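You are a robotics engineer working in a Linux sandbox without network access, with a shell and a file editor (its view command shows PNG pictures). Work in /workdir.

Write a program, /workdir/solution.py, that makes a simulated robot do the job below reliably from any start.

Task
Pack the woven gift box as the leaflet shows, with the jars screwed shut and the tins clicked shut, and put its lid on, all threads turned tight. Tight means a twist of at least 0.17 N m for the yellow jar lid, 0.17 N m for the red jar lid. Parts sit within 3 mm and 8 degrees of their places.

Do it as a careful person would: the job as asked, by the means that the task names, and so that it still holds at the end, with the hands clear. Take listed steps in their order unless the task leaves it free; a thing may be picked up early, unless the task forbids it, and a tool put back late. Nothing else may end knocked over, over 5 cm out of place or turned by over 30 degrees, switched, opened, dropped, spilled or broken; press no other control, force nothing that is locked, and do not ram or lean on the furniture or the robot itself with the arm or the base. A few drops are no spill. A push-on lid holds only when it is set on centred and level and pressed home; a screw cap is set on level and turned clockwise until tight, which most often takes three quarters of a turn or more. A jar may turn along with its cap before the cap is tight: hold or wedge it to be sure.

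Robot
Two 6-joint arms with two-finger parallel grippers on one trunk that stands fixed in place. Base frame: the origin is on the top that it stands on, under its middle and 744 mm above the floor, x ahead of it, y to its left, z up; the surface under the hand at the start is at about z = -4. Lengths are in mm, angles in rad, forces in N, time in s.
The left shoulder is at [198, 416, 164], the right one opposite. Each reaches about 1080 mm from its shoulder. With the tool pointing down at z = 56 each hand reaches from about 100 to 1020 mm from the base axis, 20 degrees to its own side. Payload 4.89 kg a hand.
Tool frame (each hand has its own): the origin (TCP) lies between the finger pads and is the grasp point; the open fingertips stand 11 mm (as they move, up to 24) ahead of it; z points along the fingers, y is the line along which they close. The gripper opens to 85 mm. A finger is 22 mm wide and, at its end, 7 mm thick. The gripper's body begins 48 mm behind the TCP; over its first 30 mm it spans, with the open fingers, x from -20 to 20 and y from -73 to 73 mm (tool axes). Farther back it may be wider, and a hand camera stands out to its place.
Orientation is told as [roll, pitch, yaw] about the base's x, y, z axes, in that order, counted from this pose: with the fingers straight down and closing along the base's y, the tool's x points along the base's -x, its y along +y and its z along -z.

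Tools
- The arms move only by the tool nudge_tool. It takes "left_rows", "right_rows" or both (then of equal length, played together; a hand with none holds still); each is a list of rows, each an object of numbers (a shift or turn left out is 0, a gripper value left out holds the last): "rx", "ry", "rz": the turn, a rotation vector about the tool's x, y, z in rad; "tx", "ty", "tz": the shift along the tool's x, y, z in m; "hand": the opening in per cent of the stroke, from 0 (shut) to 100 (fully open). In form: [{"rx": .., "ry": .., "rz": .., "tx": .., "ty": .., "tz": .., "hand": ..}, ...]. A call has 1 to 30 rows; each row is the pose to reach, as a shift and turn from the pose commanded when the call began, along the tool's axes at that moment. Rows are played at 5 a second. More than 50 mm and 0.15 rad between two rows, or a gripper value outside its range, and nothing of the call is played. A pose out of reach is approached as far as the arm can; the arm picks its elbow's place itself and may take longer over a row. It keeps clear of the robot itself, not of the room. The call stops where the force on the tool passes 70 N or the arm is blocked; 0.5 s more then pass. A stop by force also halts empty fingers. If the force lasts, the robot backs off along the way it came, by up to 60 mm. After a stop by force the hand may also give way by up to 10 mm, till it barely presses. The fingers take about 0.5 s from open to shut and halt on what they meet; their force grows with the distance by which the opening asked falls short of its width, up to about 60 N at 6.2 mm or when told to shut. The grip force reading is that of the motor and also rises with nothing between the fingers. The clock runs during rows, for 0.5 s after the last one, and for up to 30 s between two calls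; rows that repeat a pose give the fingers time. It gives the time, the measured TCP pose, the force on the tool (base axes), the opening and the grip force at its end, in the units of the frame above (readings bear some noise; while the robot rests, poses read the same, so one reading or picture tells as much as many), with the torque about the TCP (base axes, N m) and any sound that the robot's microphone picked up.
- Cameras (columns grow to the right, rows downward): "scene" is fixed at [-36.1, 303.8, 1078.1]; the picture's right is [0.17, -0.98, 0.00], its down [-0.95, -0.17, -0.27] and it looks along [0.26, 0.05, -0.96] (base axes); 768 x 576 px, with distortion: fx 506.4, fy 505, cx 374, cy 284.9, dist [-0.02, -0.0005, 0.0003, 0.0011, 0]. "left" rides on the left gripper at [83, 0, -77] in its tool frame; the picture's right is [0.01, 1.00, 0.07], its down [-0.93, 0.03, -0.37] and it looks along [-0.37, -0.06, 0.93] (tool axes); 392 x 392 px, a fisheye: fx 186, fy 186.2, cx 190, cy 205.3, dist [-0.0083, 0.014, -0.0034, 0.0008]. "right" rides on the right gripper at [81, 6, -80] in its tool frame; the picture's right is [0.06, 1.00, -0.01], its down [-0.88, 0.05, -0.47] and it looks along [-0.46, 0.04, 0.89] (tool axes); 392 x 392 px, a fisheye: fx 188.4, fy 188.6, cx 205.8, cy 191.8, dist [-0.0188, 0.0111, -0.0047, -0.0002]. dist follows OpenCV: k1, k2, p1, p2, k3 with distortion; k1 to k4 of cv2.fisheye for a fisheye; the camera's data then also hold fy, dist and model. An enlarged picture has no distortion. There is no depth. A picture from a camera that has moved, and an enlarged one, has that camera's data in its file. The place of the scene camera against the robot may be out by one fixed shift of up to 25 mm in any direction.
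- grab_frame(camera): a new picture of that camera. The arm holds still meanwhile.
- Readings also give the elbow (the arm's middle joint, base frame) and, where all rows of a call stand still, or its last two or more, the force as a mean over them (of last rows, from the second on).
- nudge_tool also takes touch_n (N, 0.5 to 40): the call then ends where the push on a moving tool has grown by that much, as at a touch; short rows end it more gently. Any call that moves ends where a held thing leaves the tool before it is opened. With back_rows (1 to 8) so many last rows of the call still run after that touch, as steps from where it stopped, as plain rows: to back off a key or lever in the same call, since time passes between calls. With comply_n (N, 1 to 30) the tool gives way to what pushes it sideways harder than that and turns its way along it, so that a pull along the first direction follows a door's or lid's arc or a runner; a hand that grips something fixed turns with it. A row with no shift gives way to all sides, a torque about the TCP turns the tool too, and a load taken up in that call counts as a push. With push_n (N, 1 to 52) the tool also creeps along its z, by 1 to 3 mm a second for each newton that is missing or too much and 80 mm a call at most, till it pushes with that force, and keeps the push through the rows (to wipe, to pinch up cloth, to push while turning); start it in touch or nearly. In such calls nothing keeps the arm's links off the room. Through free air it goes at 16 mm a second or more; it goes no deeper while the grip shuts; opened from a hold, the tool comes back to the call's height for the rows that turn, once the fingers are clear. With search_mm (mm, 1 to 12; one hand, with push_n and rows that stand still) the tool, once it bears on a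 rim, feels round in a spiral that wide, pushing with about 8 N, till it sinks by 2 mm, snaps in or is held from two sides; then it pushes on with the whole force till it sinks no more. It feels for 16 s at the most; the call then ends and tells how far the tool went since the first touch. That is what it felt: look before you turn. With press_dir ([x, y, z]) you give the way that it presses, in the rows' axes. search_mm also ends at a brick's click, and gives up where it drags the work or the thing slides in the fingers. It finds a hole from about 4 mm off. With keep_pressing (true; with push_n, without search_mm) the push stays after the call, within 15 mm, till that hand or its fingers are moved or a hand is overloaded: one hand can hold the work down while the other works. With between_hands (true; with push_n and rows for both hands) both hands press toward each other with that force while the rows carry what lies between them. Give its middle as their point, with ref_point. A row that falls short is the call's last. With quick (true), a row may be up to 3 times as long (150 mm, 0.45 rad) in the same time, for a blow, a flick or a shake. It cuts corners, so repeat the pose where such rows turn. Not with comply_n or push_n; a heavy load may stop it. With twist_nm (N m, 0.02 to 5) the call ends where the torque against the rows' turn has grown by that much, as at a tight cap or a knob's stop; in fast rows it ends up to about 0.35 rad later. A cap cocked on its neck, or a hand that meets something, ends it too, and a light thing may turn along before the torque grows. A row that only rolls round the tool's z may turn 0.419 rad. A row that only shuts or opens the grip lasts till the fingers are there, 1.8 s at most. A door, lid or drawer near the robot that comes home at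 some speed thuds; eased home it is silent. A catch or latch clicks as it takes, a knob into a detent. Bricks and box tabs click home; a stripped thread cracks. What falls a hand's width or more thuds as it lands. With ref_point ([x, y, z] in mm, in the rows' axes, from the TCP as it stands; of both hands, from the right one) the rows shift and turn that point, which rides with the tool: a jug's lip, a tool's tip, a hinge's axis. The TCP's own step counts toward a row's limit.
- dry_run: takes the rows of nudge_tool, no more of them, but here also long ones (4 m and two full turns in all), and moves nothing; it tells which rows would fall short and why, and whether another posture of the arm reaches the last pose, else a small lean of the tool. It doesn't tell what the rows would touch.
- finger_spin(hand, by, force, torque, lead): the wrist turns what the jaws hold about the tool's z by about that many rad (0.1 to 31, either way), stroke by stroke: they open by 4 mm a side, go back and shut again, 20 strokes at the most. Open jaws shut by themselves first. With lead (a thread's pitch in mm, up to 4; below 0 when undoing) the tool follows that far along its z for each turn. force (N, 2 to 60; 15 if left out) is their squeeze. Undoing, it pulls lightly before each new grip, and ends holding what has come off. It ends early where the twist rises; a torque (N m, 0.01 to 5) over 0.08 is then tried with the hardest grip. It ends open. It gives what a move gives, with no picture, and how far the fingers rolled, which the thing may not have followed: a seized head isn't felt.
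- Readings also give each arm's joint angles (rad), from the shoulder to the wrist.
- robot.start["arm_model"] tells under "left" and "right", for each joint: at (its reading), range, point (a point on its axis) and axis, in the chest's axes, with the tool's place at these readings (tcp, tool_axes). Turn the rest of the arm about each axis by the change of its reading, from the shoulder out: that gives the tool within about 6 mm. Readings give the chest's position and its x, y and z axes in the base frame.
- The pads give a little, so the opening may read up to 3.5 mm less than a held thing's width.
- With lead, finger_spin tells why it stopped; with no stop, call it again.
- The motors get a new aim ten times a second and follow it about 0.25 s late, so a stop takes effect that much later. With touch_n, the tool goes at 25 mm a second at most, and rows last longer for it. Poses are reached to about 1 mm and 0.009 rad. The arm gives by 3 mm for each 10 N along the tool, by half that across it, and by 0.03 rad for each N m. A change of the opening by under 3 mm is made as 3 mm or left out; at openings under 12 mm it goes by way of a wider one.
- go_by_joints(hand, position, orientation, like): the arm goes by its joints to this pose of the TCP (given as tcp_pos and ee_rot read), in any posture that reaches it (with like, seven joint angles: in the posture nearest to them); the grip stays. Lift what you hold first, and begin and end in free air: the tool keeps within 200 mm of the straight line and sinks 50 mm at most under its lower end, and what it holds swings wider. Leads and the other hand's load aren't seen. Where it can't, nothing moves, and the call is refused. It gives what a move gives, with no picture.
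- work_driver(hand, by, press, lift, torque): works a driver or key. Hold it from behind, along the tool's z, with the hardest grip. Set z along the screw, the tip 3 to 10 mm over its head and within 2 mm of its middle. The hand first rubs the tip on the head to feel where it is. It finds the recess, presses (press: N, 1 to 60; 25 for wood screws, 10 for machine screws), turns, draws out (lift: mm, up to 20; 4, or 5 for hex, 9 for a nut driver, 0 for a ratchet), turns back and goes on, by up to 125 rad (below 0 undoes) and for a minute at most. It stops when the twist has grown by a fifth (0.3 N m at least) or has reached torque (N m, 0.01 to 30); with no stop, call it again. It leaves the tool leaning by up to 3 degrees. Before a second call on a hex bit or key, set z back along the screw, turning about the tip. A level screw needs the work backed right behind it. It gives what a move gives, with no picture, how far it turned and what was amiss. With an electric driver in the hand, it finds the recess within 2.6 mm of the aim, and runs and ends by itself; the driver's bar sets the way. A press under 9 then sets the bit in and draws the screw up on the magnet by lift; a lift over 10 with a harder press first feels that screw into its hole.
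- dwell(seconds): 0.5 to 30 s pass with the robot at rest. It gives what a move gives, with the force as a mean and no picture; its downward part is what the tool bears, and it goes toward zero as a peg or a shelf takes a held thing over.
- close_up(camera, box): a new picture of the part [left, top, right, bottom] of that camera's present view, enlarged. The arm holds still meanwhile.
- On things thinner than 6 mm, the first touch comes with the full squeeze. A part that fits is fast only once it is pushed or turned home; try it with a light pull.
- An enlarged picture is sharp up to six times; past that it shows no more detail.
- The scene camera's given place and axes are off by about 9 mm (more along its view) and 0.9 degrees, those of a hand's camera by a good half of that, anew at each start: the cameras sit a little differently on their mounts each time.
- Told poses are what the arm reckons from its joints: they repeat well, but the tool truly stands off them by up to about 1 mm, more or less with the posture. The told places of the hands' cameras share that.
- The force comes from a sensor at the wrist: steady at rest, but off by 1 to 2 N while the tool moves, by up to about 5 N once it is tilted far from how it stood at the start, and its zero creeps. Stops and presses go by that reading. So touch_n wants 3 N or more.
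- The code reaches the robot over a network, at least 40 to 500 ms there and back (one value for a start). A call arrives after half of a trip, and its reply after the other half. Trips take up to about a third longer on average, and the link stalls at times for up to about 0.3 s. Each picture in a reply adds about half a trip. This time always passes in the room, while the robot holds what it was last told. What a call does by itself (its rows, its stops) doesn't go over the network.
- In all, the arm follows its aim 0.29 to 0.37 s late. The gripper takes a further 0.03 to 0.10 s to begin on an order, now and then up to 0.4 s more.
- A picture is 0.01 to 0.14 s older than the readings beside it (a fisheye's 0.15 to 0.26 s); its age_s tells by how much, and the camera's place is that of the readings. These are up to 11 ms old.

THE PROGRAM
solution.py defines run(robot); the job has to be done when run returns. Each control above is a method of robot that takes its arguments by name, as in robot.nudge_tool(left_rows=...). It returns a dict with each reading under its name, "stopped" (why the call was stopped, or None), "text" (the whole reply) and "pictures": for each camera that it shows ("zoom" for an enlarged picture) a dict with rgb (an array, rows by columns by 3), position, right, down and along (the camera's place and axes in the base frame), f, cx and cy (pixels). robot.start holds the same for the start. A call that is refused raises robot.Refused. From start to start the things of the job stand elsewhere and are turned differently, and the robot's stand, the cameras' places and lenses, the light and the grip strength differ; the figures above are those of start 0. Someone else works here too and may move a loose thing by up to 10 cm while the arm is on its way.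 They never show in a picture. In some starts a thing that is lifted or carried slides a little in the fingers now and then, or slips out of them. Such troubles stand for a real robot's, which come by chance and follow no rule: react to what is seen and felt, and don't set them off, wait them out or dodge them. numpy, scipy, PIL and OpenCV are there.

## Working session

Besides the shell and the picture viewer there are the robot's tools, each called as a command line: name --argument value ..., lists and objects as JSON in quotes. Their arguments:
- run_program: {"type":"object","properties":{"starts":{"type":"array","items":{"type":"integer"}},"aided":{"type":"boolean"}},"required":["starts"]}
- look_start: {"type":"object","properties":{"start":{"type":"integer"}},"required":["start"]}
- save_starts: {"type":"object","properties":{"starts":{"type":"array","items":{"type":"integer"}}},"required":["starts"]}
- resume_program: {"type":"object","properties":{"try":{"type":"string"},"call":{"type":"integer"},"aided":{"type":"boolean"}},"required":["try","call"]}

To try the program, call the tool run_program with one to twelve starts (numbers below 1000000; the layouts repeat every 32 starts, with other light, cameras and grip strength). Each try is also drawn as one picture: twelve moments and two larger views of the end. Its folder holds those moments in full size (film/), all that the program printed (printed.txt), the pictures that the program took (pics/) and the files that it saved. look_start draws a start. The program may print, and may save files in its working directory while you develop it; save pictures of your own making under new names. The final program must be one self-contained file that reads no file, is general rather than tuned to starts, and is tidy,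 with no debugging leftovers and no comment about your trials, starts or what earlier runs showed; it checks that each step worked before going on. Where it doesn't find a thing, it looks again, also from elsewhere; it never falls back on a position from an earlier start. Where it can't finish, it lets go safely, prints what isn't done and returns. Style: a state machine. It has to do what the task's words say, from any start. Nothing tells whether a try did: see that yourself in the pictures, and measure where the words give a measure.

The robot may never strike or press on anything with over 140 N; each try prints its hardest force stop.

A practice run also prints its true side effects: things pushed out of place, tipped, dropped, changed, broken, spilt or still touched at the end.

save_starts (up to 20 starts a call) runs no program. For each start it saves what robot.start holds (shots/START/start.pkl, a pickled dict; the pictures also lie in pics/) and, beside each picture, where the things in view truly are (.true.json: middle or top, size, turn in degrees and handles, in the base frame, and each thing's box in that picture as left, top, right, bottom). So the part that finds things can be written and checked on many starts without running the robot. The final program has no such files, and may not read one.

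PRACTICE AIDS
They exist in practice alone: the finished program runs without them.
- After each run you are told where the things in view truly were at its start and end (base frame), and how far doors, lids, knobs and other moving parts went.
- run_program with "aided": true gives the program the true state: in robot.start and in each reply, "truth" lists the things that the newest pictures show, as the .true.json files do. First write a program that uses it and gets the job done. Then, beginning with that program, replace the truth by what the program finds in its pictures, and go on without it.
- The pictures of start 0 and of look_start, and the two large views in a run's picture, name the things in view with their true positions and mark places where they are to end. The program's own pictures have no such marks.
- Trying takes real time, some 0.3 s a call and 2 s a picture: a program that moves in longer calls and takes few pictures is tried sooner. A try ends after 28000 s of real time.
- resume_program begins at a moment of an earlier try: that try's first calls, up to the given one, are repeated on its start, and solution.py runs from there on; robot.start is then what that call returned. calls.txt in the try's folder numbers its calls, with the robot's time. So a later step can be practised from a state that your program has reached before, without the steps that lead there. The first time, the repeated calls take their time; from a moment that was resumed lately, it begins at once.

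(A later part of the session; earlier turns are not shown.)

View /workdir/v/a.png

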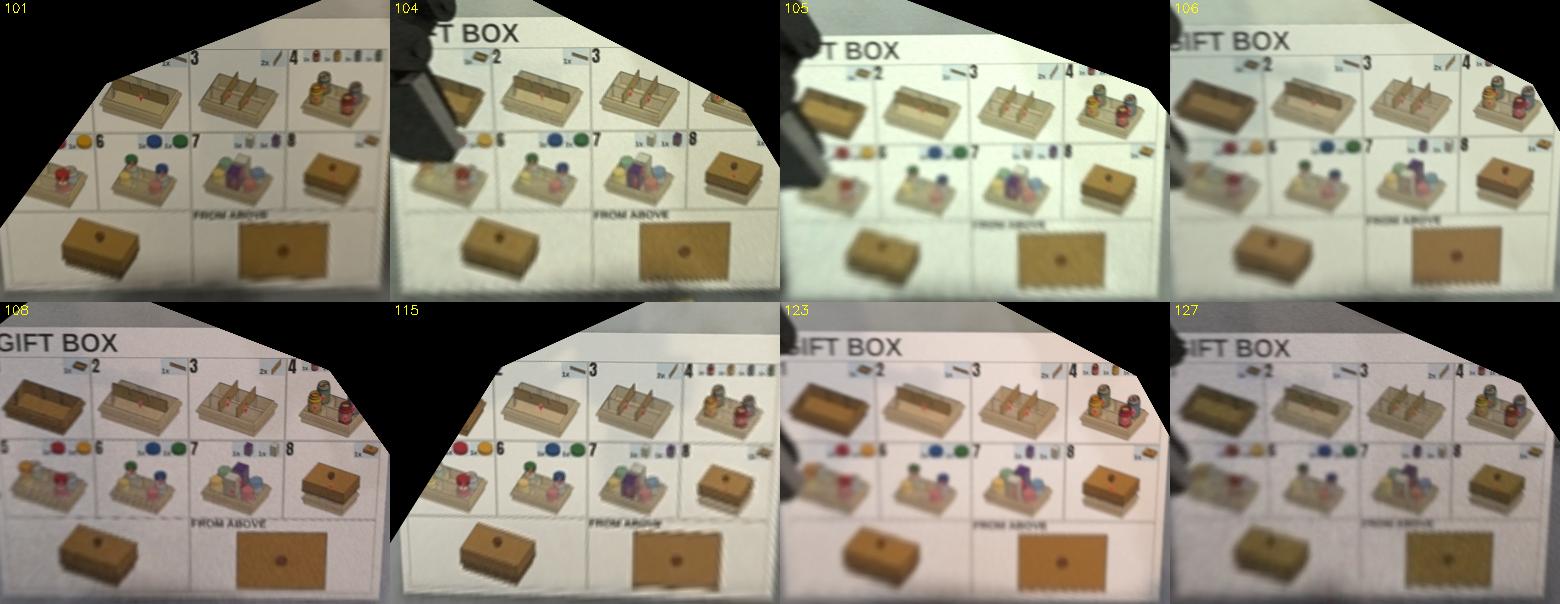

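```bash
cd /workdir; ls -la . dev dev/src dev/exp; wc -l dev/src/*.py; cat dev/d1.py dev/d2.py; cat dev/lib.py
```

```text
.:
total 88
drwxr-xr-x  9 agent agent  4096 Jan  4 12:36 .
drwxr-xr-x 22 root  root   4096 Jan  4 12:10 ..
drwxr-xr-x  2 agent agent  4096 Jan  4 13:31 __pycache__
drwxr-xr-x  4 agent agent  4096 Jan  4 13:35 dev
drwxr-xr-x  2 agent agent  4096 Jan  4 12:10 pics
drwxr-xr-x 30 agent agent  4096 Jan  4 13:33 runs
drwxr-xr-x 34 agent agent  4096 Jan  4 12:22 shots
-rw-r--r--  1 agent agent 43253 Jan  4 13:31 solution.py
drwxr-xr-x  3 agent agent  4096 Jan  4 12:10 start0
drwxr-xr-x  2 agent agent  4096 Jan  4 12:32 v

dev:
total 80
drwxr-xr-x 4 agent agent 4096 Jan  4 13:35 .
drwxr-xr-x 9 agent agent 4096 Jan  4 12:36 ..
-rwxr-xr-x 1 agent agent  160 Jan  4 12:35 build.sh
-rw-r--r-- 1 agent agent 3861 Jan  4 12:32 cal0.py
-rw-r--r-- 1 agent agent  713 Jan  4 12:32 cal1.py
-rw-r--r-- 1 agent agent 1558 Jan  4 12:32 cal2.py
-rw-r--r-- 1 agent agent  763 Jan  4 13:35 d1.py
-rw-r--r-- 1 agent agent 1187 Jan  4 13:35 d2.py
drwxr-xr-x 2 agent agent 4096 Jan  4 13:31 exp
-rw-r--r-- 1 agent agent 1613 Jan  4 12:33 kin0.py
-rw-r--r-- 1 agent agent 1889 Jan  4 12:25 layouts.py
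-rw-r--r-- 1 agent agent 2842 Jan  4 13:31 lib.py
-rw-r--r-- 1 agent agent 1632 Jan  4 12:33 meas.py
-rw-r--r-- 1 agent agent  483 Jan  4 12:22 mont.py
-rw-r--r-- 1 agent agent 1677 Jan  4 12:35 reach.py
drwxr-xr-x 2 agent agent 4096 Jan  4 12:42 src
-rw-r--r-- 1 agent agent 1272 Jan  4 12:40 t1.py
-rw-r--r-- 1 agent agent  355 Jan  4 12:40 t2.py
-rw-r--r-- 1 agent agent 2246 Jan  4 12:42 t3.py
-rw-r--r-- 1 agent agent  649 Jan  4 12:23 tile.py

dev/exp:
total 80
drwxr-xr-x 2 agent agent 4096 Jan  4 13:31 .
drwxr-xr-x 4 agent agent 4096 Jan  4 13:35 ..
-rw-r--r-- 1 agent agent 2405 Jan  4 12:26 base0.py
-rw-r--r-- 1 agent agent  944 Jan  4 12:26 e1.py
-rw-r--r-- 1 agent agent  660 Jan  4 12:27 e2.py
-rw-r--r-- 1 agent agent 2550 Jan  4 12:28 e3.py
-rw-r--r-- 1 agent agent 2919 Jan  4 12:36 e4.py
-rw-r--r-- 1 agent agent 8209 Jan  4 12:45 e5.py
-rw-r--r-- 1 agent agent  703 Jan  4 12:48 e5b.py
-rw-r--r-- 1 agent agent  921 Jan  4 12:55 e5c.py
-rw-r--r-- 1 agent agent 3901 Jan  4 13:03 e5d.py
-rw-r--r-- 1 agent agent 1187 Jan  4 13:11 e5e.py
-rw-r--r-- 1 agent agent 1611 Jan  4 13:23 e5f.py
-rw-r--r-- 1 agent agent  899 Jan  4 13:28 e5g.py
-rw-r--r-- 1 agent agent 6398 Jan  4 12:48 e5h.py
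-rw-r--r-- 1 agent agent 2302 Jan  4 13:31 e6.py
-rw-r--r-- 1 agent agent 1692 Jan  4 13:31 h.py

dev/src:
total 56
drwxr-xr-x 2 agent agent  4096 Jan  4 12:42 .
drwxr-xr-x 4 agent agent  4096 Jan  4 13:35 ..
-rw-r--r-- 1 agent agent  2921 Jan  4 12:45 10_head.py
-rw-r--r-- 1 agent agent 20893 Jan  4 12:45 20_arms.py
-rw-r--r-- 1 agent agent  8208 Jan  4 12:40 30_camera.py
-rw-r--r-- 1 agent agent  7237 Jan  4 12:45 40_edges.py
  108 dev/src/10_head.py
  426 dev/src/20_arms.py
  165 dev/src/30_camera.py
  151 dev/src/40_edges.py
  850 total
exec(open('dev/lib.py').read())
S=(96,100,101,104,105,106,108,109,110,115,123,127)
for s in S:
    P,T,c=load2(s,('survey','sweep')); out={}
    for h in ('left','right'):
        t0=time.time()
        try: n=calibrate(c[h],[p for p in P if p.hand==h and p.tag=='survey'])
        except Setback as e: n=0
        out[h]=tuple(c[h].correction); a=corr(c[h])
        if h=='left':
            m=calibrate(c[h],[p for p in P if p.hand==h and p.tag=='sweep']); b=corr(c[h]); k=calibrate(c[h],[p for p in P if p.hand==h]); out['fine']=tuple(c[h].correction)
            print(s,n,m,k,'survey-all',(a-corr(c[h])).round(1),'sweep-all',(b-corr(c[h])).round(1),round(time.time()-t0,1),end=' ')
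        else: print(n)
    pickle.dump(out,open(rundir(s)+'/fix.pkl','wb'))
exec(open('dev/lib.py').read())
import warnings; warnings.simplefilter('ignore')
ims=[];lab=[]
X,Y=np.meshgrid(np.arange(680,-100,-2.5),np.arange(950,-420,-2.5),indexing='ij')
for s in (96,105):
    P,T,c=load2(s,'survey'); F=pickle.load(open(rundir(s)+'/fix.pkl','rb'))
    for h in c: c[h].correction=Pose(*F[h])
    def stack(z):
        o=[]
        for p in P:
            px=p.project(np.stack([X,Y,0*X+z],-1)); v=p.pick(shades(p.rgb),px); v[~p.shows(px)]=np.nan
            d=np.hypot(X-p.pose.pos[0],Y-p.pose.pos[1]); v[d>1.5*(p.pose.pos[2]-z)]=np.nan; o.append(v)
        return np.array(o)
    g=stack(-4)[:,::3,::3]; off=np.zeros((len(P),1,1,3),'f4')
    for k in range(4): off=np.nanmedian(g-np.nanmedian(g-off,0),(1,2),keepdims=True)
    m=np.nanmedian(g-off,0); sel=((X>100)&(X<450)&(Y>-50)&(Y<350))[::3,::3]; off+=np.nanmedian(m[sel],0)
    inv=np.linalg.inv(np.array([[1,1,1],[2.4,-2.4,0],[1.2,1.2,-2.4]])/3)
    for z in (11,48,70):
        g=stack(z)-off; m=np.nan_to_num(np.nanmedian(g,0)); ims.append(np.exp((m+[np.log(140),0,0])@inv.T)-20); lab.append((s,z))
    cnt=(~np.isnan(g[...,0])).sum(0)
ims.append(cnt*25); lab.append('count')
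sheet(ims,3,labels=lab,w=520)
import glob,pickle,sys,json,time
sys.path.insert(0,'/workdir/dev')
for _f in sorted(glob.glob('/workdir/dev/src/*.py')): exec(compile(open(_f).read(),_f,'exec'))
np.set_printoptions(linewidth=200,suppress=True,precision=2)
class NS:
    def __init__(s,**k): s.__dict__.update(k)
def load(d):
    P,T=pickle.load(open(d+'/pics.pkl','rb'))
    cams={h:NS(correction=Pose(np.zeros(3),np.eye(3)),arm=NS(side=h)) for h in('left','right')}
    out=[]
    for p in P:
        q=Picture(p,cams[p['hand']]); q.robot_balls=p['balls']; q.d=p; q.tag=p['tag']; q.hand=p['hand']; out.append(q)
    return out,T,cams
def sheet(ims,cols,name='/workdir/v/a.png',w=None,labels=None):
    o=[]
    for i,im in enumerate(ims):
        im=np.clip(im,0,255).astype('uint8')
        if im.ndim==2: im=np.dstack([im]*3)
        if w: im=cv2.resize(im,(w,int(w*im.shape[0]/im.shape[1])),interpolation=cv2.INTER_AREA if w<im.shape[1] else cv2.INTER_CUBIC)
        im=np.ascontiguousarray(im[:,:,::-1])
        if labels: cv2.putText(im,str(labels[i]),(3,12),0,.42,(0,255,255),1)
        o.append(im)
    H=max(i.shape[0] for i in o);W=max(i.shape[1] for i in o)
    o=[np.pad(i,((0,H-i.shape[0]),(0,W-i.shape[1]),(0,0))) for i in o]
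    while len(o)%cols: o.append(o[0]*0)
    cv2.imwrite(name,np.vstack([np.hstack(o[i:i+cols]) for i in range(0,len(o),cols)]))
def corr(c): return np.r_[c.correction.pos,turn_vector(c.correction.rot)*1000]
def draw(p,placed,im=None,k=1,col=(0,255,0)):
    im=cv2.resize(p.rgb,None,fx=k,fy=k,interpolation=cv2.INTER_CUBIC) if im is None else im
    for uv in (p.project(placed.points)+.5)*k-.5: cv2.circle(im,tuple(np.round(np.clip(uv,-99,9999)*16).astype(int).tolist()),12,col,-1,cv2.LINE_AA,4)
    return im
def tpose(t): return Pose(at_height(t['centre'],t['foot_top_z'][0]),turn(UP*np.radians(t['yaw'])))
def tscale(T):
    d={t['name']:t for t in T}; return (d['woven gift box']['size'][0]+d['woven lid']['size'][0]+d['long divider']['size'][0])/(188.2+189.2+166)
def rundir(s):
    return sorted(d for d in glob.glob(f'/workdir/runs/*_start{s}') if glob.glob(d+'/meta.pkl'))[-1] if isinstance(s,int) else s
def load2(d,tags=None):
    d=rundir(d); M,T=pickle.load(open(d+'/meta.pkl','rb'))
    F=sorted((f for f in glob.glob(d+'/pics/*.png') if not f.split('/')[-1].startswith('000_')),key=lambda f:int(f.split('/')[-1].split('_')[0]))
    assert len(F)==len(M),(len(F),len(M))
    cams={h:NS(correction=Pose(np.zeros(3),np.eye(3)),arm=NS(side=h)) for h in('left','right')}
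    out=[]
    for i,(f,p) in enumerate(zip(F,M)):
        cams[p['hand']].correction=Pose(*p['fix'])
        if tags and not p['tag'].startswith(tags): continue
        q=Picture(dict(p,rgb=cv2.imread(f)[:,:,::-1].copy()),cams[p['hand']]); q.robot_balls=p['balls']; q.d=p; q.tag=p['tag']; q.hand=p['hand']; q.index=i; out.append(q)
    return out,T,cams
```

```bash
cd /workdir; cat dev/src/10_head.py dev/src/20_arms.py
```

```text
"""Packs the woven gift box as its leaflet shows.

Lengths are in mm, angles in rad, forces in N, all in the base frame unless said otherwise.
"""
import itertools
from collections import namedtuple
from dataclasses import dataclass, replace
from functools import cached_property

import cv2
import numpy as np
from scipy import ndimage
from scipy.optimize import least_squares, linear_sum_assignment
from scipy.sparse import coo_matrix
from scipy.sparse.csgraph import connected_components
from scipy.spatial.transform import Rotation


class Setback(Exception):
    """A step did not work out; it may be tried again."""


# ---------------------------------------------------------------- geometry

UP = np.array([0.0, 0.0, 1.0])
FINGERS_DOWN = np.diag([-1.0, 1.0, -1.0])


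def norm(v):
    return np.linalg.norm(v, axis=-1)


def unit(v):
    return v / (norm(v)[..., None] + 1e-12)


def wrap(angle, period=2 * np.pi):
    return (angle + period / 2) % period - period / 2


def heading(yaw):
    return np.stack([np.cos(yaw), np.sin(yaw), np.zeros_like(yaw)], -1)


def turn(rotvec):
    return Rotation.from_rotvec(rotvec).as_matrix()


def turn_vector(matrix):
    return Rotation.from_matrix(matrix).as_rotvec()


def at_height(point, z):
    return np.array([point[0], point[1], z], float)


class Pose(namedtuple("Pose", "pos rot")):
    """A place and three axes."""

    @staticmethod
    def down(pos, yaw, lean=0.0):
        """The tool pointing down, its fingertips swung ahead by lean."""
        return Pose(np.array(pos, float), turn(UP * yaw) @ turn([0, -lean, 0]) @ FINGERS_DOWN)

    @staticmethod
    def upright(pos, yaw=0.0):
        return Pose(np.array(pos, float), turn(UP * yaw))

    def __matmul__(self, inner):
        return Pose(self.to_base(inner.pos), self.rot @ inner.rot)

    def inverse(self):
        return Pose(-self.pos @ self.rot, self.rot.T)

    def shifted(self, shift):
        return Pose(self.pos + shift, self.rot)

    def at_height(self, z):
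        return Pose(at_height(self.pos, z), self.rot)

    def turned(self, yaw):
        return Pose(self.pos, turn(UP * yaw) @ self.rot)

    def to_base(self, points):
        return self.pos + np.asarray(points) @ self.rot.T

    def to_local(self, points):
        return (np.asarray(points) - self.pos) @ self.rot

    def ahead(self, distance):
        return self.shifted(distance * self.rot[:, 2])

    @property
    def bearing(self):
        """Where the x axis points, seen from above."""
        return np.arctan2(self.rot[1, 0], self.rot[0, 0])

    def split(self):
        """The tool's orientation as a yaw followed by a lean about a level axis."""
        x, y, z, w = Rotation.from_matrix(self.rot @ FINGERS_DOWN).as_quat()
        yaw = wrap(2 * np.arctan2(z, w))
        return yaw, turn_vector(turn(-UP * yaw) @ self.rot @ FINGERS_DOWN)

    @property
    def yaw(self):
        return self.split()[0]


# ---------------------------------------------------------------- the arms' shape

SHOULDER_HEIGHT, UPPER_ARM, FOREARM = 164.0, 425.0, 392.0
WRIST_ASIDE, WRIST_AHEAD, TOOL_LENGTH = 134.0, 100.0, 242.0
JOINT_LOW = np.array([-2.92, -1.60, 0.22, -1.10, 0.25, -3.00])
JOINT_HIGH = np.array([2.92, 1.90, 2.82, 4.70, 2.90, 3.00])
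STROKE = 85.0
LINK_RADII = np.array([66.0, 66.0, 50.0, 64.0, 44.0, 44.0, 44.0, 43.0])
LINK_BALLS = (4, 5, 11, 4, 12, 6, 5, 7)
TRUNK = (np.array([[0, 0, 0], [50, 0, 96], [-3, 0, 100]], float),
         np.array([[0, 0, 20], [-85, 0, 90], [-230, 0, 1000]], float),
         np.array([54.0, 34.0, 26.0]))


def tip_ahead(opening):
    """How far the fingertips stand ahead of the TCP at this opening."""
    return np.sqrt(57.0 ** 2 - (opening / 2 - 6) ** 2) - 33.0


def hand_balls(opening):
    """Balls (x, y, z, radius in the tool frame) that cover the gripper and its camera."""
    tip, half = tip_ahead(opening), opening / 2
    finger = [(x, half + 3.5, tip - back, 4.5) for x in (-7, 0, 7) for back in (4, 14, 28)]
    finger += [(x, half + 8, tip - back, 6.5) for x in (-3, 3) for back in (12, 22, 32)]
    finger += [(0, half + 11, tip - 50, 14), (0, half + 22, tip - 54, 14),
               (0, 33 + 0.6 * half, tip - 76, 17), (0, 46 + 0.3 * half, tip - 96, 17),
               (0, 12, -68, 22), (-43, 7, -93, 18), (-43, 7, -113, 18)]
    balls = np.array(finger, float)
    return np.vstack([balls, balls * [1, -1, 1, 1], [(80, 0, -98, 27), (52, 0, -118, 14)]])


def capsule_gaps(balls, starts, ends, radii):
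    """The gap between each ball and each capsule; leading axes broadcast."""
    axis = (ends - starts)[..., None, :, :]
    rel = balls[..., :, None, :3] - starts[..., None, :, :]
    along = np.clip((rel * axis).sum(-1) / (axis * axis).sum(-1), 0, 1)
    return norm(rel - along[..., None] * axis) - radii - balls[..., :, None, 3]


@dataclass
class Block:
    """An obstacle: a box with these half sizes, or an upright cylinder."""
    pose: Pose
    half: np.ndarray
    round: bool = False

    @staticmethod
    def standing(centre, yaw, half_x, half_y, top, round=False):
        pose = Pose(at_height(centre, top - 500), turn(UP * yaw))
        return Block(pose, np.array([half_x, half_y, 500.0]), round)

    def gaps(self, balls):
        local = np.abs(self.pose.to_local(balls[..., :3]))
        if self.round:
            out = np.stack([norm(local[..., :2]), local[..., 2]], -1) - self.half[1:]
        else:
            out = local - self.half
        return norm(np.maximum(out, 0)) + np.minimum(out.max(-1), 0) - balls[..., 3]


class Arm:
    """One arm: its last readings, the pose it was told to hold, and its kinematics."""

    def __init__(self, side, start):
        self.side = side
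        self.mirror = 1.0 if side == "right" else -1.0
        self.base = np.array([60.0, -420.0 * self.mirror, 0.0])
        self.read(start)
        self.aim = self.pose
        self.aim_samples = [1, 1]
        self.load = np.zeros((0, 4))

    def read(self, reply):
        side = self.side
        rot = Rotation.from_euler("xyz", reply[side + "_ee_rot"]).as_matrix() @ FINGERS_DOWN
        self.pose = Pose(np.array(reply[side + "_tcp_pos"], float), rot)
        self.joints = np.delete(reply[side + "_joint angles"], 2)
        self.opening = reply[side + "_grip_width"]
        self.squeeze = reply[side + "_gripper_force"]
        self.force = np.array(reply.get(side + "_mean force", reply[side + "_contact_force"]))
        self.torque = np.array(reply[side + "_ft_torque"])

    def solve(self, pos, rot):
        """The joint angles, elbow up, for poses; nan where they are out of reach."""
        flip = np.array([1.0, self.mirror, 1.0])
        tool_x, tool_z = rot[..., 0] * flip, rot[..., 2] * flip
        wrist = (pos - self.base) * flip - TOOL_LENGTH * tool_z - SHOULDER_HEIGHT * UP
        with np.errstate(invalid="ignore"):
            swing = (np.arctan2(wrist[..., 1], wrist[..., 0])
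                     - np.arcsin(WRIST_ASIDE / norm(wrist[..., :2])))
            ahead, aside = heading(swing), heading(swing + np.pi / 2)
            bend = np.arccos((tool_z * aside).sum(-1))
            pitch = np.arctan2(-(tool_z * ahead).sum(-1), -tool_z[..., 2])
            out = (wrist * ahead).sum(-1) - WRIST_AHEAD * np.cos(pitch)
            rise = wrist[..., 2] + WRIST_AHEAD * np.sin(pitch)
            elbow = np.arccos((out ** 2 + rise ** 2 - UPPER_ARM ** 2 - FOREARM ** 2)
                              / (2 * UPPER_ARM * FOREARM))
        shoulder = np.arctan2(out, rise) - np.arctan2(FOREARM * np.sin(elbow),
                                                      UPPER_ARM + FOREARM * np.cos(elbow))
        back = np.sin(pitch)[..., None] * UP - np.cos(pitch)[..., None] * ahead
        roll = np.arctan2((tool_x * np.cross(tool_z, back)).sum(-1), (tool_x * back).sum(-1))
        joints = np.stack([wrap(swing), shoulder, elbow, shoulder + elbow - pitch, bend, roll], -1)
        within = ((joints >= JOINT_LOW) & (joints <= JOINT_HIGH)).all(-1)
        return np.where(within[..., None], joints, np.nan)

    def links(self, joints):
        """The ends of the capsules that cover the arm, from its foot to the gripper's body."""
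        swing, shoulder, elbow, wrist, bend = (joints[..., i, None] for i in range(5))
        ahead = heading(self.mirror * swing[..., 0])
        aside = heading(self.mirror * (swing[..., 0] + np.pi / 2))

        def tipped(angle):
            return np.sin(angle) * ahead + np.cos(angle) * UP

        pitch = shoulder + elbow - wrist
        outward = tipped(pitch + np.pi / 2)
        tool_z = np.cos(bend) * aside - np.sin(bend) * tipped(pitch)
        foot = np.broadcast_to(self.base, ahead.shape)
        top = foot + SHOULDER_HEIGHT * UP
        knee = top + UPPER_ARM * tipped(shoulder)
        first = knee + FOREARM * tipped(shoulder + elbow)
        second = first + WRIST_ASIDE * aside
        third = second + WRIST_AHEAD * outward
        starts = [foot, top, top + 138 * aside, knee + 152 * aside, knee + 7 * aside,
                  first - 12 * aside, second - 18 * outward, third - 18 * tool_z]
        ends = [top + 10 * UP, top + 152 * aside, knee + 138 * aside, knee + 7 * aside,
                first + 7 * aside, second, third, third + 125 * tool_z]
        return np.stack(starts, -2), np.stack(ends, -2)

    def link_balls(self, joints, first=0):
        """Balls that cover the links from the given one outward."""
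        starts, ends = self.links(joints)
        link = np.repeat(np.arange(len(LINK_BALLS)), LINK_BALLS)
        share = np.concatenate([np.linspace(0, 1, n) for n in LINK_BALLS])[link >= first, None]
        link = link[link >= first]
        centres = starts[..., link, :] * (1 - share) + ends[..., link, :] * share
        radii = np.broadcast_to(LINK_RADII[link, None], centres.shape[:-1] + (1,))
        return np.concatenate([centres, radii], -1)

    def polar(self, pose):
        """A pose as the arm's swing, its reach, the height and the tool's yaw against the arm."""
        rel = (pose.pos - self.base) * [1, self.mirror, 1]
        reach = np.sqrt(max(rel[0] ** 2 + rel[1] ** 2 - WRIST_ASIDE ** 2, 1.0))
        swing = wrap(np.arctan2(rel[1], rel[0]) - np.arctan2(WRIST_ASIDE, reach))
        return np.array([swing, reach, rel[2], wrap(pose.yaw - self.mirror * swing)])

    def polar_point(self, swing, reach, height):
        rel = np.asarray(reach)[..., None] * heading(swing) + WRIST_ASIDE * heading(swing + np.pi / 2)
        return self.base + rel * [1, self.mirror, 1] + np.asarray(height)[..., None] * UP


def placed_balls(balls, pos, rot):
    """Balls of the tool frame in the base frame, for one pose or many."""
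    centres = pos[..., None, :] + np.einsum("...ij,mj->...mi", rot, balls[:, :3])
    return np.concatenate([centres, np.broadcast_to(balls[:, 3:], centres.shape[:-1] + (1,))], -1)


def stacked(poses):
    return np.array([p.pos for p in poses]), np.array([p.rot for p in poses])


def eased(steps):
    """Shares of a way that start and end slowly, none longer than 1 / steps."""
    count = int(np.ceil(steps)) + (2 if steps > 0.4 else 1)
    lengths = np.minimum(1.0, 0.5 * np.minimum(np.arange(1, count + 1), np.arange(count, 0, -1)))
    return np.cumsum(lengths) / lengths.sum()


def straight(start, goal, step=44.0):
    """Poses along the straight way to goal."""
    shift, spin = goal.pos - start.pos, turn_vector(goal.rot @ start.rot.T)
    return [Pose(start.pos + share * shift, turn(share * spin) @ start.rot)
            for share in eased(max(norm(shift) / step, norm(spin) / 0.13))]


def swept(arm, start, goal, bulge=0.0):
    """Poses along a way that swings round the arm's foot, further out by bulge in its middle."""
    a, b = arm.polar(start), arm.polar(goal)
    for polar, pose in ((a, start), (b, goal)):
        roll = np.nan_to_num(arm.solve(*pose)[5], nan=-arm.mirror * polar[3])
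        polar[3] = wrap(polar[3] + arm.mirror * roll) - arm.mirror * roll
    leans = start.split()[1], goal.split()[1]
    misses = start.pos - arm.polar_point(*a[:3]), goal.pos - arm.polar_point(*b[:3])

    def poses(share):
        s = share[:, None]
        swing, reach, height, yaw = (a + s * (b - a)).T
        pos = arm.polar_point(swing, reach + bulge * np.sin(np.pi * share), height)
        rot = (turn((yaw + arm.mirror * swing)[:, None] * UP)
               @ turn(leans[0] + s * (leans[1] - leans[0])) @ FINGERS_DOWN)
        return pos + misses[0] + s * (misses[1] - misses[0]), rot

    fine = np.linspace(0, 1, 60)
    pos, rot = poses(fine)
    spins = norm(turn_vector(rot[1:] @ rot[:-1].transpose(0, 2, 1)))
    cost = np.r_[0, np.cumsum(np.maximum(norm(np.diff(pos, axis=0)) / 44, spins / 0.13) + 1e-6)]
    return [Pose(*p) for p in zip(*poses(np.interp(eased(cost[-1]) * cost[-1], cost, fine)))]


# ---------------------------------------------------------------- moving

ROOMY = 25.0
PARKS = [(swing, reach, height)
         for reach, height in ((400.0, 330.0), (330.0, 430.0))
         for swing in (-0.4, -0.9, -1.4, -1.9, -2.4, -2.85, 0.0)]


class Rig:
    """Moves the two arms, clear of each other and of the obstacles that it is told of."""

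    def __init__(self, robot):
        self.robot = robot
        self.arms = [Arm(side, robot.start) for side in ("left", "right")]
        self.obstacles = {}
        self.sounds = []

    def other(self, arm):
        return self.arms[arm is self.arms[0]]

    def call(self, control, **arguments):
        try:
            reply = getattr(self.robot, control)(**arguments)
        except self.robot.Refused as refusal:
            raise Setback(f"{control} was refused: {refusal}") from refusal
        if "left_tcp_pos" in reply:
            for arm in self.arms:
                arm.read(reply)
        self.sounds += [str(value) for key, value in reply.items() if "sound" in key]
        return reply

    def heard(self, word):
        return any(word in sound for sound in self.sounds)

    # -- clearance

    def each_gap(self, arm, poses, opening=None, load=None, ignore=()):
        """For each pose the gaps to the arm itself and to each obstacle; -inf out of reach."""
        pos, rot = stacked(poses)
        joints = arm.solve(pos, rot)
        reached = ~np.isnan(joints[:, 0])
        blocks = [block for name, parts in self.obstacles.items() if name not in ignore
                  for block in parts]
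        gaps = np.full((len(poses), 3 + len(blocks)), -np.inf)
        if not reached.any():
            return gaps
        joints = joints[reached]
        tool = np.vstack([hand_balls(arm.opening if opening is None else opening),
                          arm.load if load is None else load])
        hand = placed_balls(tool, pos[reached], rot[reached])
        balls = np.concatenate([hand, arm.link_balls(joints, 2)], 1)
        starts, ends = arm.links(joints)
        wrist = np.concatenate([hand, arm.link_balls(joints, 5)], 1)
        found = [capsule_gaps(balls, *TRUNK).min((1, 2)),
                 capsule_gaps(wrist, starts[:, :3], ends[:, :3], LINK_RADII[:3]).min((1, 2)) - 8,
                 capsule_gaps(hand, starts[:, 4:5], ends[:, 4:5], LINK_RADII[4:5]).min((1, 2)) - 8]
        gaps[reached] = np.stack(found + [block.gaps(balls).min(1) for block in blocks], 1)
        return gaps

    def own_gaps(self, arm, poses, **how):
        return self.each_gap(arm, poses, **how).min(1)

    def strain(self, arm, poses, least=0.0, **how):
        """How cramped each pose is: near 0 with room all round, inf where it cannot be taken."""
        gaps = self.each_gap(arm, poses, **how)
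        gaps[:, :3] = (gaps[:, :3] - 6) / 2
        joints = arm.solve(*stacked(poses))
        spare = np.nan_to_num(np.minimum(joints - JOINT_LOW, JOINT_HIGH - joints))
        strain = np.exp(-np.maximum(gaps, least) / 6).sum(1) + np.exp(-spare / 0.1).sum(1)
        return np.where(gaps.min(1) > least, strain, np.inf)

    def mutual_gaps(self, arm, poses, other_pose=None):
        """For each pose the gap to the other arm, as it stands or at the given pose."""
        other = self.other(arm)
        other_joints = other.joints if other_pose is None else other.solve(*other_pose)
        other_hand = placed_balls(np.vstack([hand_balls(other.opening), other.load]),
                                  *(other_pose or other.pose))
        pos, rot = stacked(poses)
        balls = np.concatenate([placed_balls(np.vstack([hand_balls(arm.opening), arm.load]), pos, rot),
                                arm.link_balls(arm.solve(pos, rot), 1)], 1)
        links = capsule_gaps(balls, *other.links(other_joints), LINK_RADII).min((1, 2))
        hands = norm(balls[..., None, :3] - other_hand[:, :3]) - balls[..., None, 3] - other_hand[:, 3]
        return np.nan_to_num(np.minimum(links, hands.min((1, 2))) - 8, nan=-np.inf)

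    def gaps(self, arm, poses, **how):
        return np.minimum(self.own_gaps(arm, poses, **how), self.mutual_gaps(arm, poses))

    def parks(self, arm):
        """Poses in which an idle arm may wait, the nearest first."""
        here = arm.polar(arm.pose)[0]
        order = sorted(PARKS, key=lambda park: abs(park[0] - here) + park[2] / 200)
        return [Pose.down(arm.polar_point(*park), arm.mirror * park[0]) for park in order]

    def best_park(self, arm, poses):
        """Where the other arm best waits while this one takes these poses, and the gap left."""
        best = (None, self.mutual_gaps(arm, poses).min())
        for park in self.parks(self.other(arm)):
            if best[1] >= 2 * ROOMY:
                break
            gap = self.mutual_gaps(arm, poses, park).min()
            if gap > best[1] + 5:
                best = (park, gap)
        return best

    def plan(self, arm, goal, height, alone):
        """A way to goal that rises, swings over at this height or more, and sinks."""
        start = arm.aim
        gaps = self.own_gaps if alone else self.gaps
        ends = np.maximum(gaps(arm, [start, goal]), [-300.0, -ROOMY])
        if np.isnan(arm.solve(*goal)[0]):
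            raise Setback(f"the {arm.side} arm does not reach {np.round(goal.pos)}")
        best = (-np.inf, None)
        for more, bulge in itertools.product((0, 40, 100, 180), (0, 70, -70, 160)):
            first = start.at_height(max(start.pos[2], height + more))
            last = goal.at_height(max(goal.pos[2], height + more))
            way = ((straight(start, first) if first.pos[2] > start.pos[2] else [])
                   + swept(arm, first, last, bulge)
                   + (straight(last, goal) if last.pos[2] > goal.pos[2] else []))
            places = stacked(way)[0][:, :2]
            wanted = np.minimum.reduce([np.full(len(way), 15.0)] + [
                gap - 3 + 0.05 * norm(places - end.pos[:2]) for gap, end in zip(ends, (start, goal))])
            spare = (gaps(arm, way) - wanted).min()
            if spare >= 0:
                return way
            if spare > best[0] and (gaps(arm, way) > np.minimum(wanted, 2)).all():
                best = (spare, way)
        if best[1] is None:
            raise Setback(f"the {arm.side} arm has no free way to {np.round(goal.pos)}")
        return best[1]

    # -- motion

    def follow(self, arm, poses, opening=None, rest=0, **options):
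        """Plays poses as rows. Returns why that was stopped, or None."""
        poses = list(poses) + [poses[-1]] * rest
        for first in range(0, len(poses), 30):
            part, start = poses[first:first + 30], arm.aim
            rows = []
            for pose in part:
                values = np.r_[start.to_local(pose.pos) / 1000, turn_vector(start.rot.T @ pose.rot)]
                rows.append(dict(zip(("tx", "ty", "tz", "rx", "ry", "rz"), values.tolist())))
                if opening is not None:
                    rows[-1]["hand"] = float(np.clip(100 * opening / STROKE, 0, 100))
            stopped = self.call("nudge_tool", **{arm.side + "_rows": rows}, **options)["stopped"]
            if stopped or "push_n" in options or "comply_n" in options:
                self.forget_aim(arm)
            else:
                self.update_aim(arm, start, part[-1])
            if stopped:
                return stopped
        return None

    @staticmethod
    def forget_aim(arm):
        """Takes the commanded pose anew from the readings and from how the arm gives."""
        give = arm.pose.rot @ ((arm.force @ arm.pose.rot) * [0.15, 0.15, 0.3])
        arm.aim = arm.pose.shifted(-give if norm(arm.force) > 3 else 0.0)
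        arm.aim_samples = [1, 1]

    @staticmethod
    def update_aim(arm, start, goal):
        """Readings scatter round the commanded pose, so their running mean tells it best."""
        shift, spin = norm(goal.pos - start.pos), norm(turn_vector(start.rot.T @ goal.rot))
        misses = [arm.pose.pos - goal.pos, turn_vector(arm.pose.rot @ goal.rot.T)]
        if shift > 120:
            arm.aim_samples[0] = min(arm.aim_samples[0], 2)
        for i, (moved, scatter) in enumerate(((shift > 1.5, 1.3), (spin > 0.02, 0.014))):
            if norm(arm.force) > 6:
                misses[i] = np.zeros(3)
            elif np.abs(misses[i]).max() > scatter:
                arm.aim_samples[i] = 1
            elif moved:
                arm.aim_samples[i] = min(arm.aim_samples[i] + 1, 12)
                misses[i] /= arm.aim_samples[i]
            else:
                misses[i] = np.zeros(3)
        arm.aim = Pose(goal.pos + misses[0], turn(misses[1]) @ goal.rot)

    def arrive(self, arm, way, **how):
        """Follows a way through free air and checks that its end was reached."""
        stopped = self.follow(arm, way, **how)
        miss = turn_vector(arm.pose.rot @ way[-1].rot.T)
        if stopped or norm(arm.pose.pos - way[-1].pos) > 6 or norm(miss) > 0.04:
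            raise Setback(f"the {arm.side} arm fell short of {np.round(way[-1].pos)} ({stopped})")

    def move(self, arm, goal, step=44.0, **how):
        self.arrive(arm, straight(arm.aim, goal, step), **how)

    def travel(self, arm, goal, height=130.0, then=(), **how):
        """Goes to goal over the things on the table; the other arm makes way first."""
        way = self.plan(arm, goal, height, alone=True)
        park, gap = self.best_park(arm, way[::2] + [goal] + list(then))
        if park is not None:
            other = self.other(arm)
            self.arrive(other, self.plan(other, park, 200.0, alone=False))
        if gap < 15:
            way = self.plan(arm, goal, height, alone=False)
        self.arrive(arm, way, **how)

    def feel(self, arm, goal, force, step=2.0):
        """Creeps toward goal; True if something was touched on the way."""
        count = int(np.ceil(max(norm(goal.pos - arm.aim.pos) / step, 1)))
        way = [Pose(arm.aim.pos + share * (goal.pos - arm.aim.pos), goal.rot)
               for share in np.arange(1, count + 1) / count]
        return self.follow(arm, way, touch_n=force) is not None

    def grip(self, arm, opening):
        self.follow(arm, [arm.aim], opening=opening, rest=2)

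    def unfold(self, arm):
        """Brings an arm that stands in another posture into the one that is planned with."""
        if np.abs(arm.solve(*arm.pose) - arm.joints).max() < 0.1:
            return
        for park in self.parks(arm):
            orientation = Rotation.from_matrix(park.rot @ FINGERS_DOWN).as_euler("xyz")
            try:
                self.call("go_by_joints", hand=arm.side, position=park.pos.tolist(),
                          orientation=orientation.tolist(),
                          like=np.insert(arm.solve(*park), 2, 0.0).tolist())
            except Setback:
                continue
            self.forget_aim(arm)
            if np.abs(arm.solve(*arm.pose) - arm.joints).max() < 0.1:
                return
        raise Setback(f"the {arm.side} arm cannot be brought into its working posture")
```

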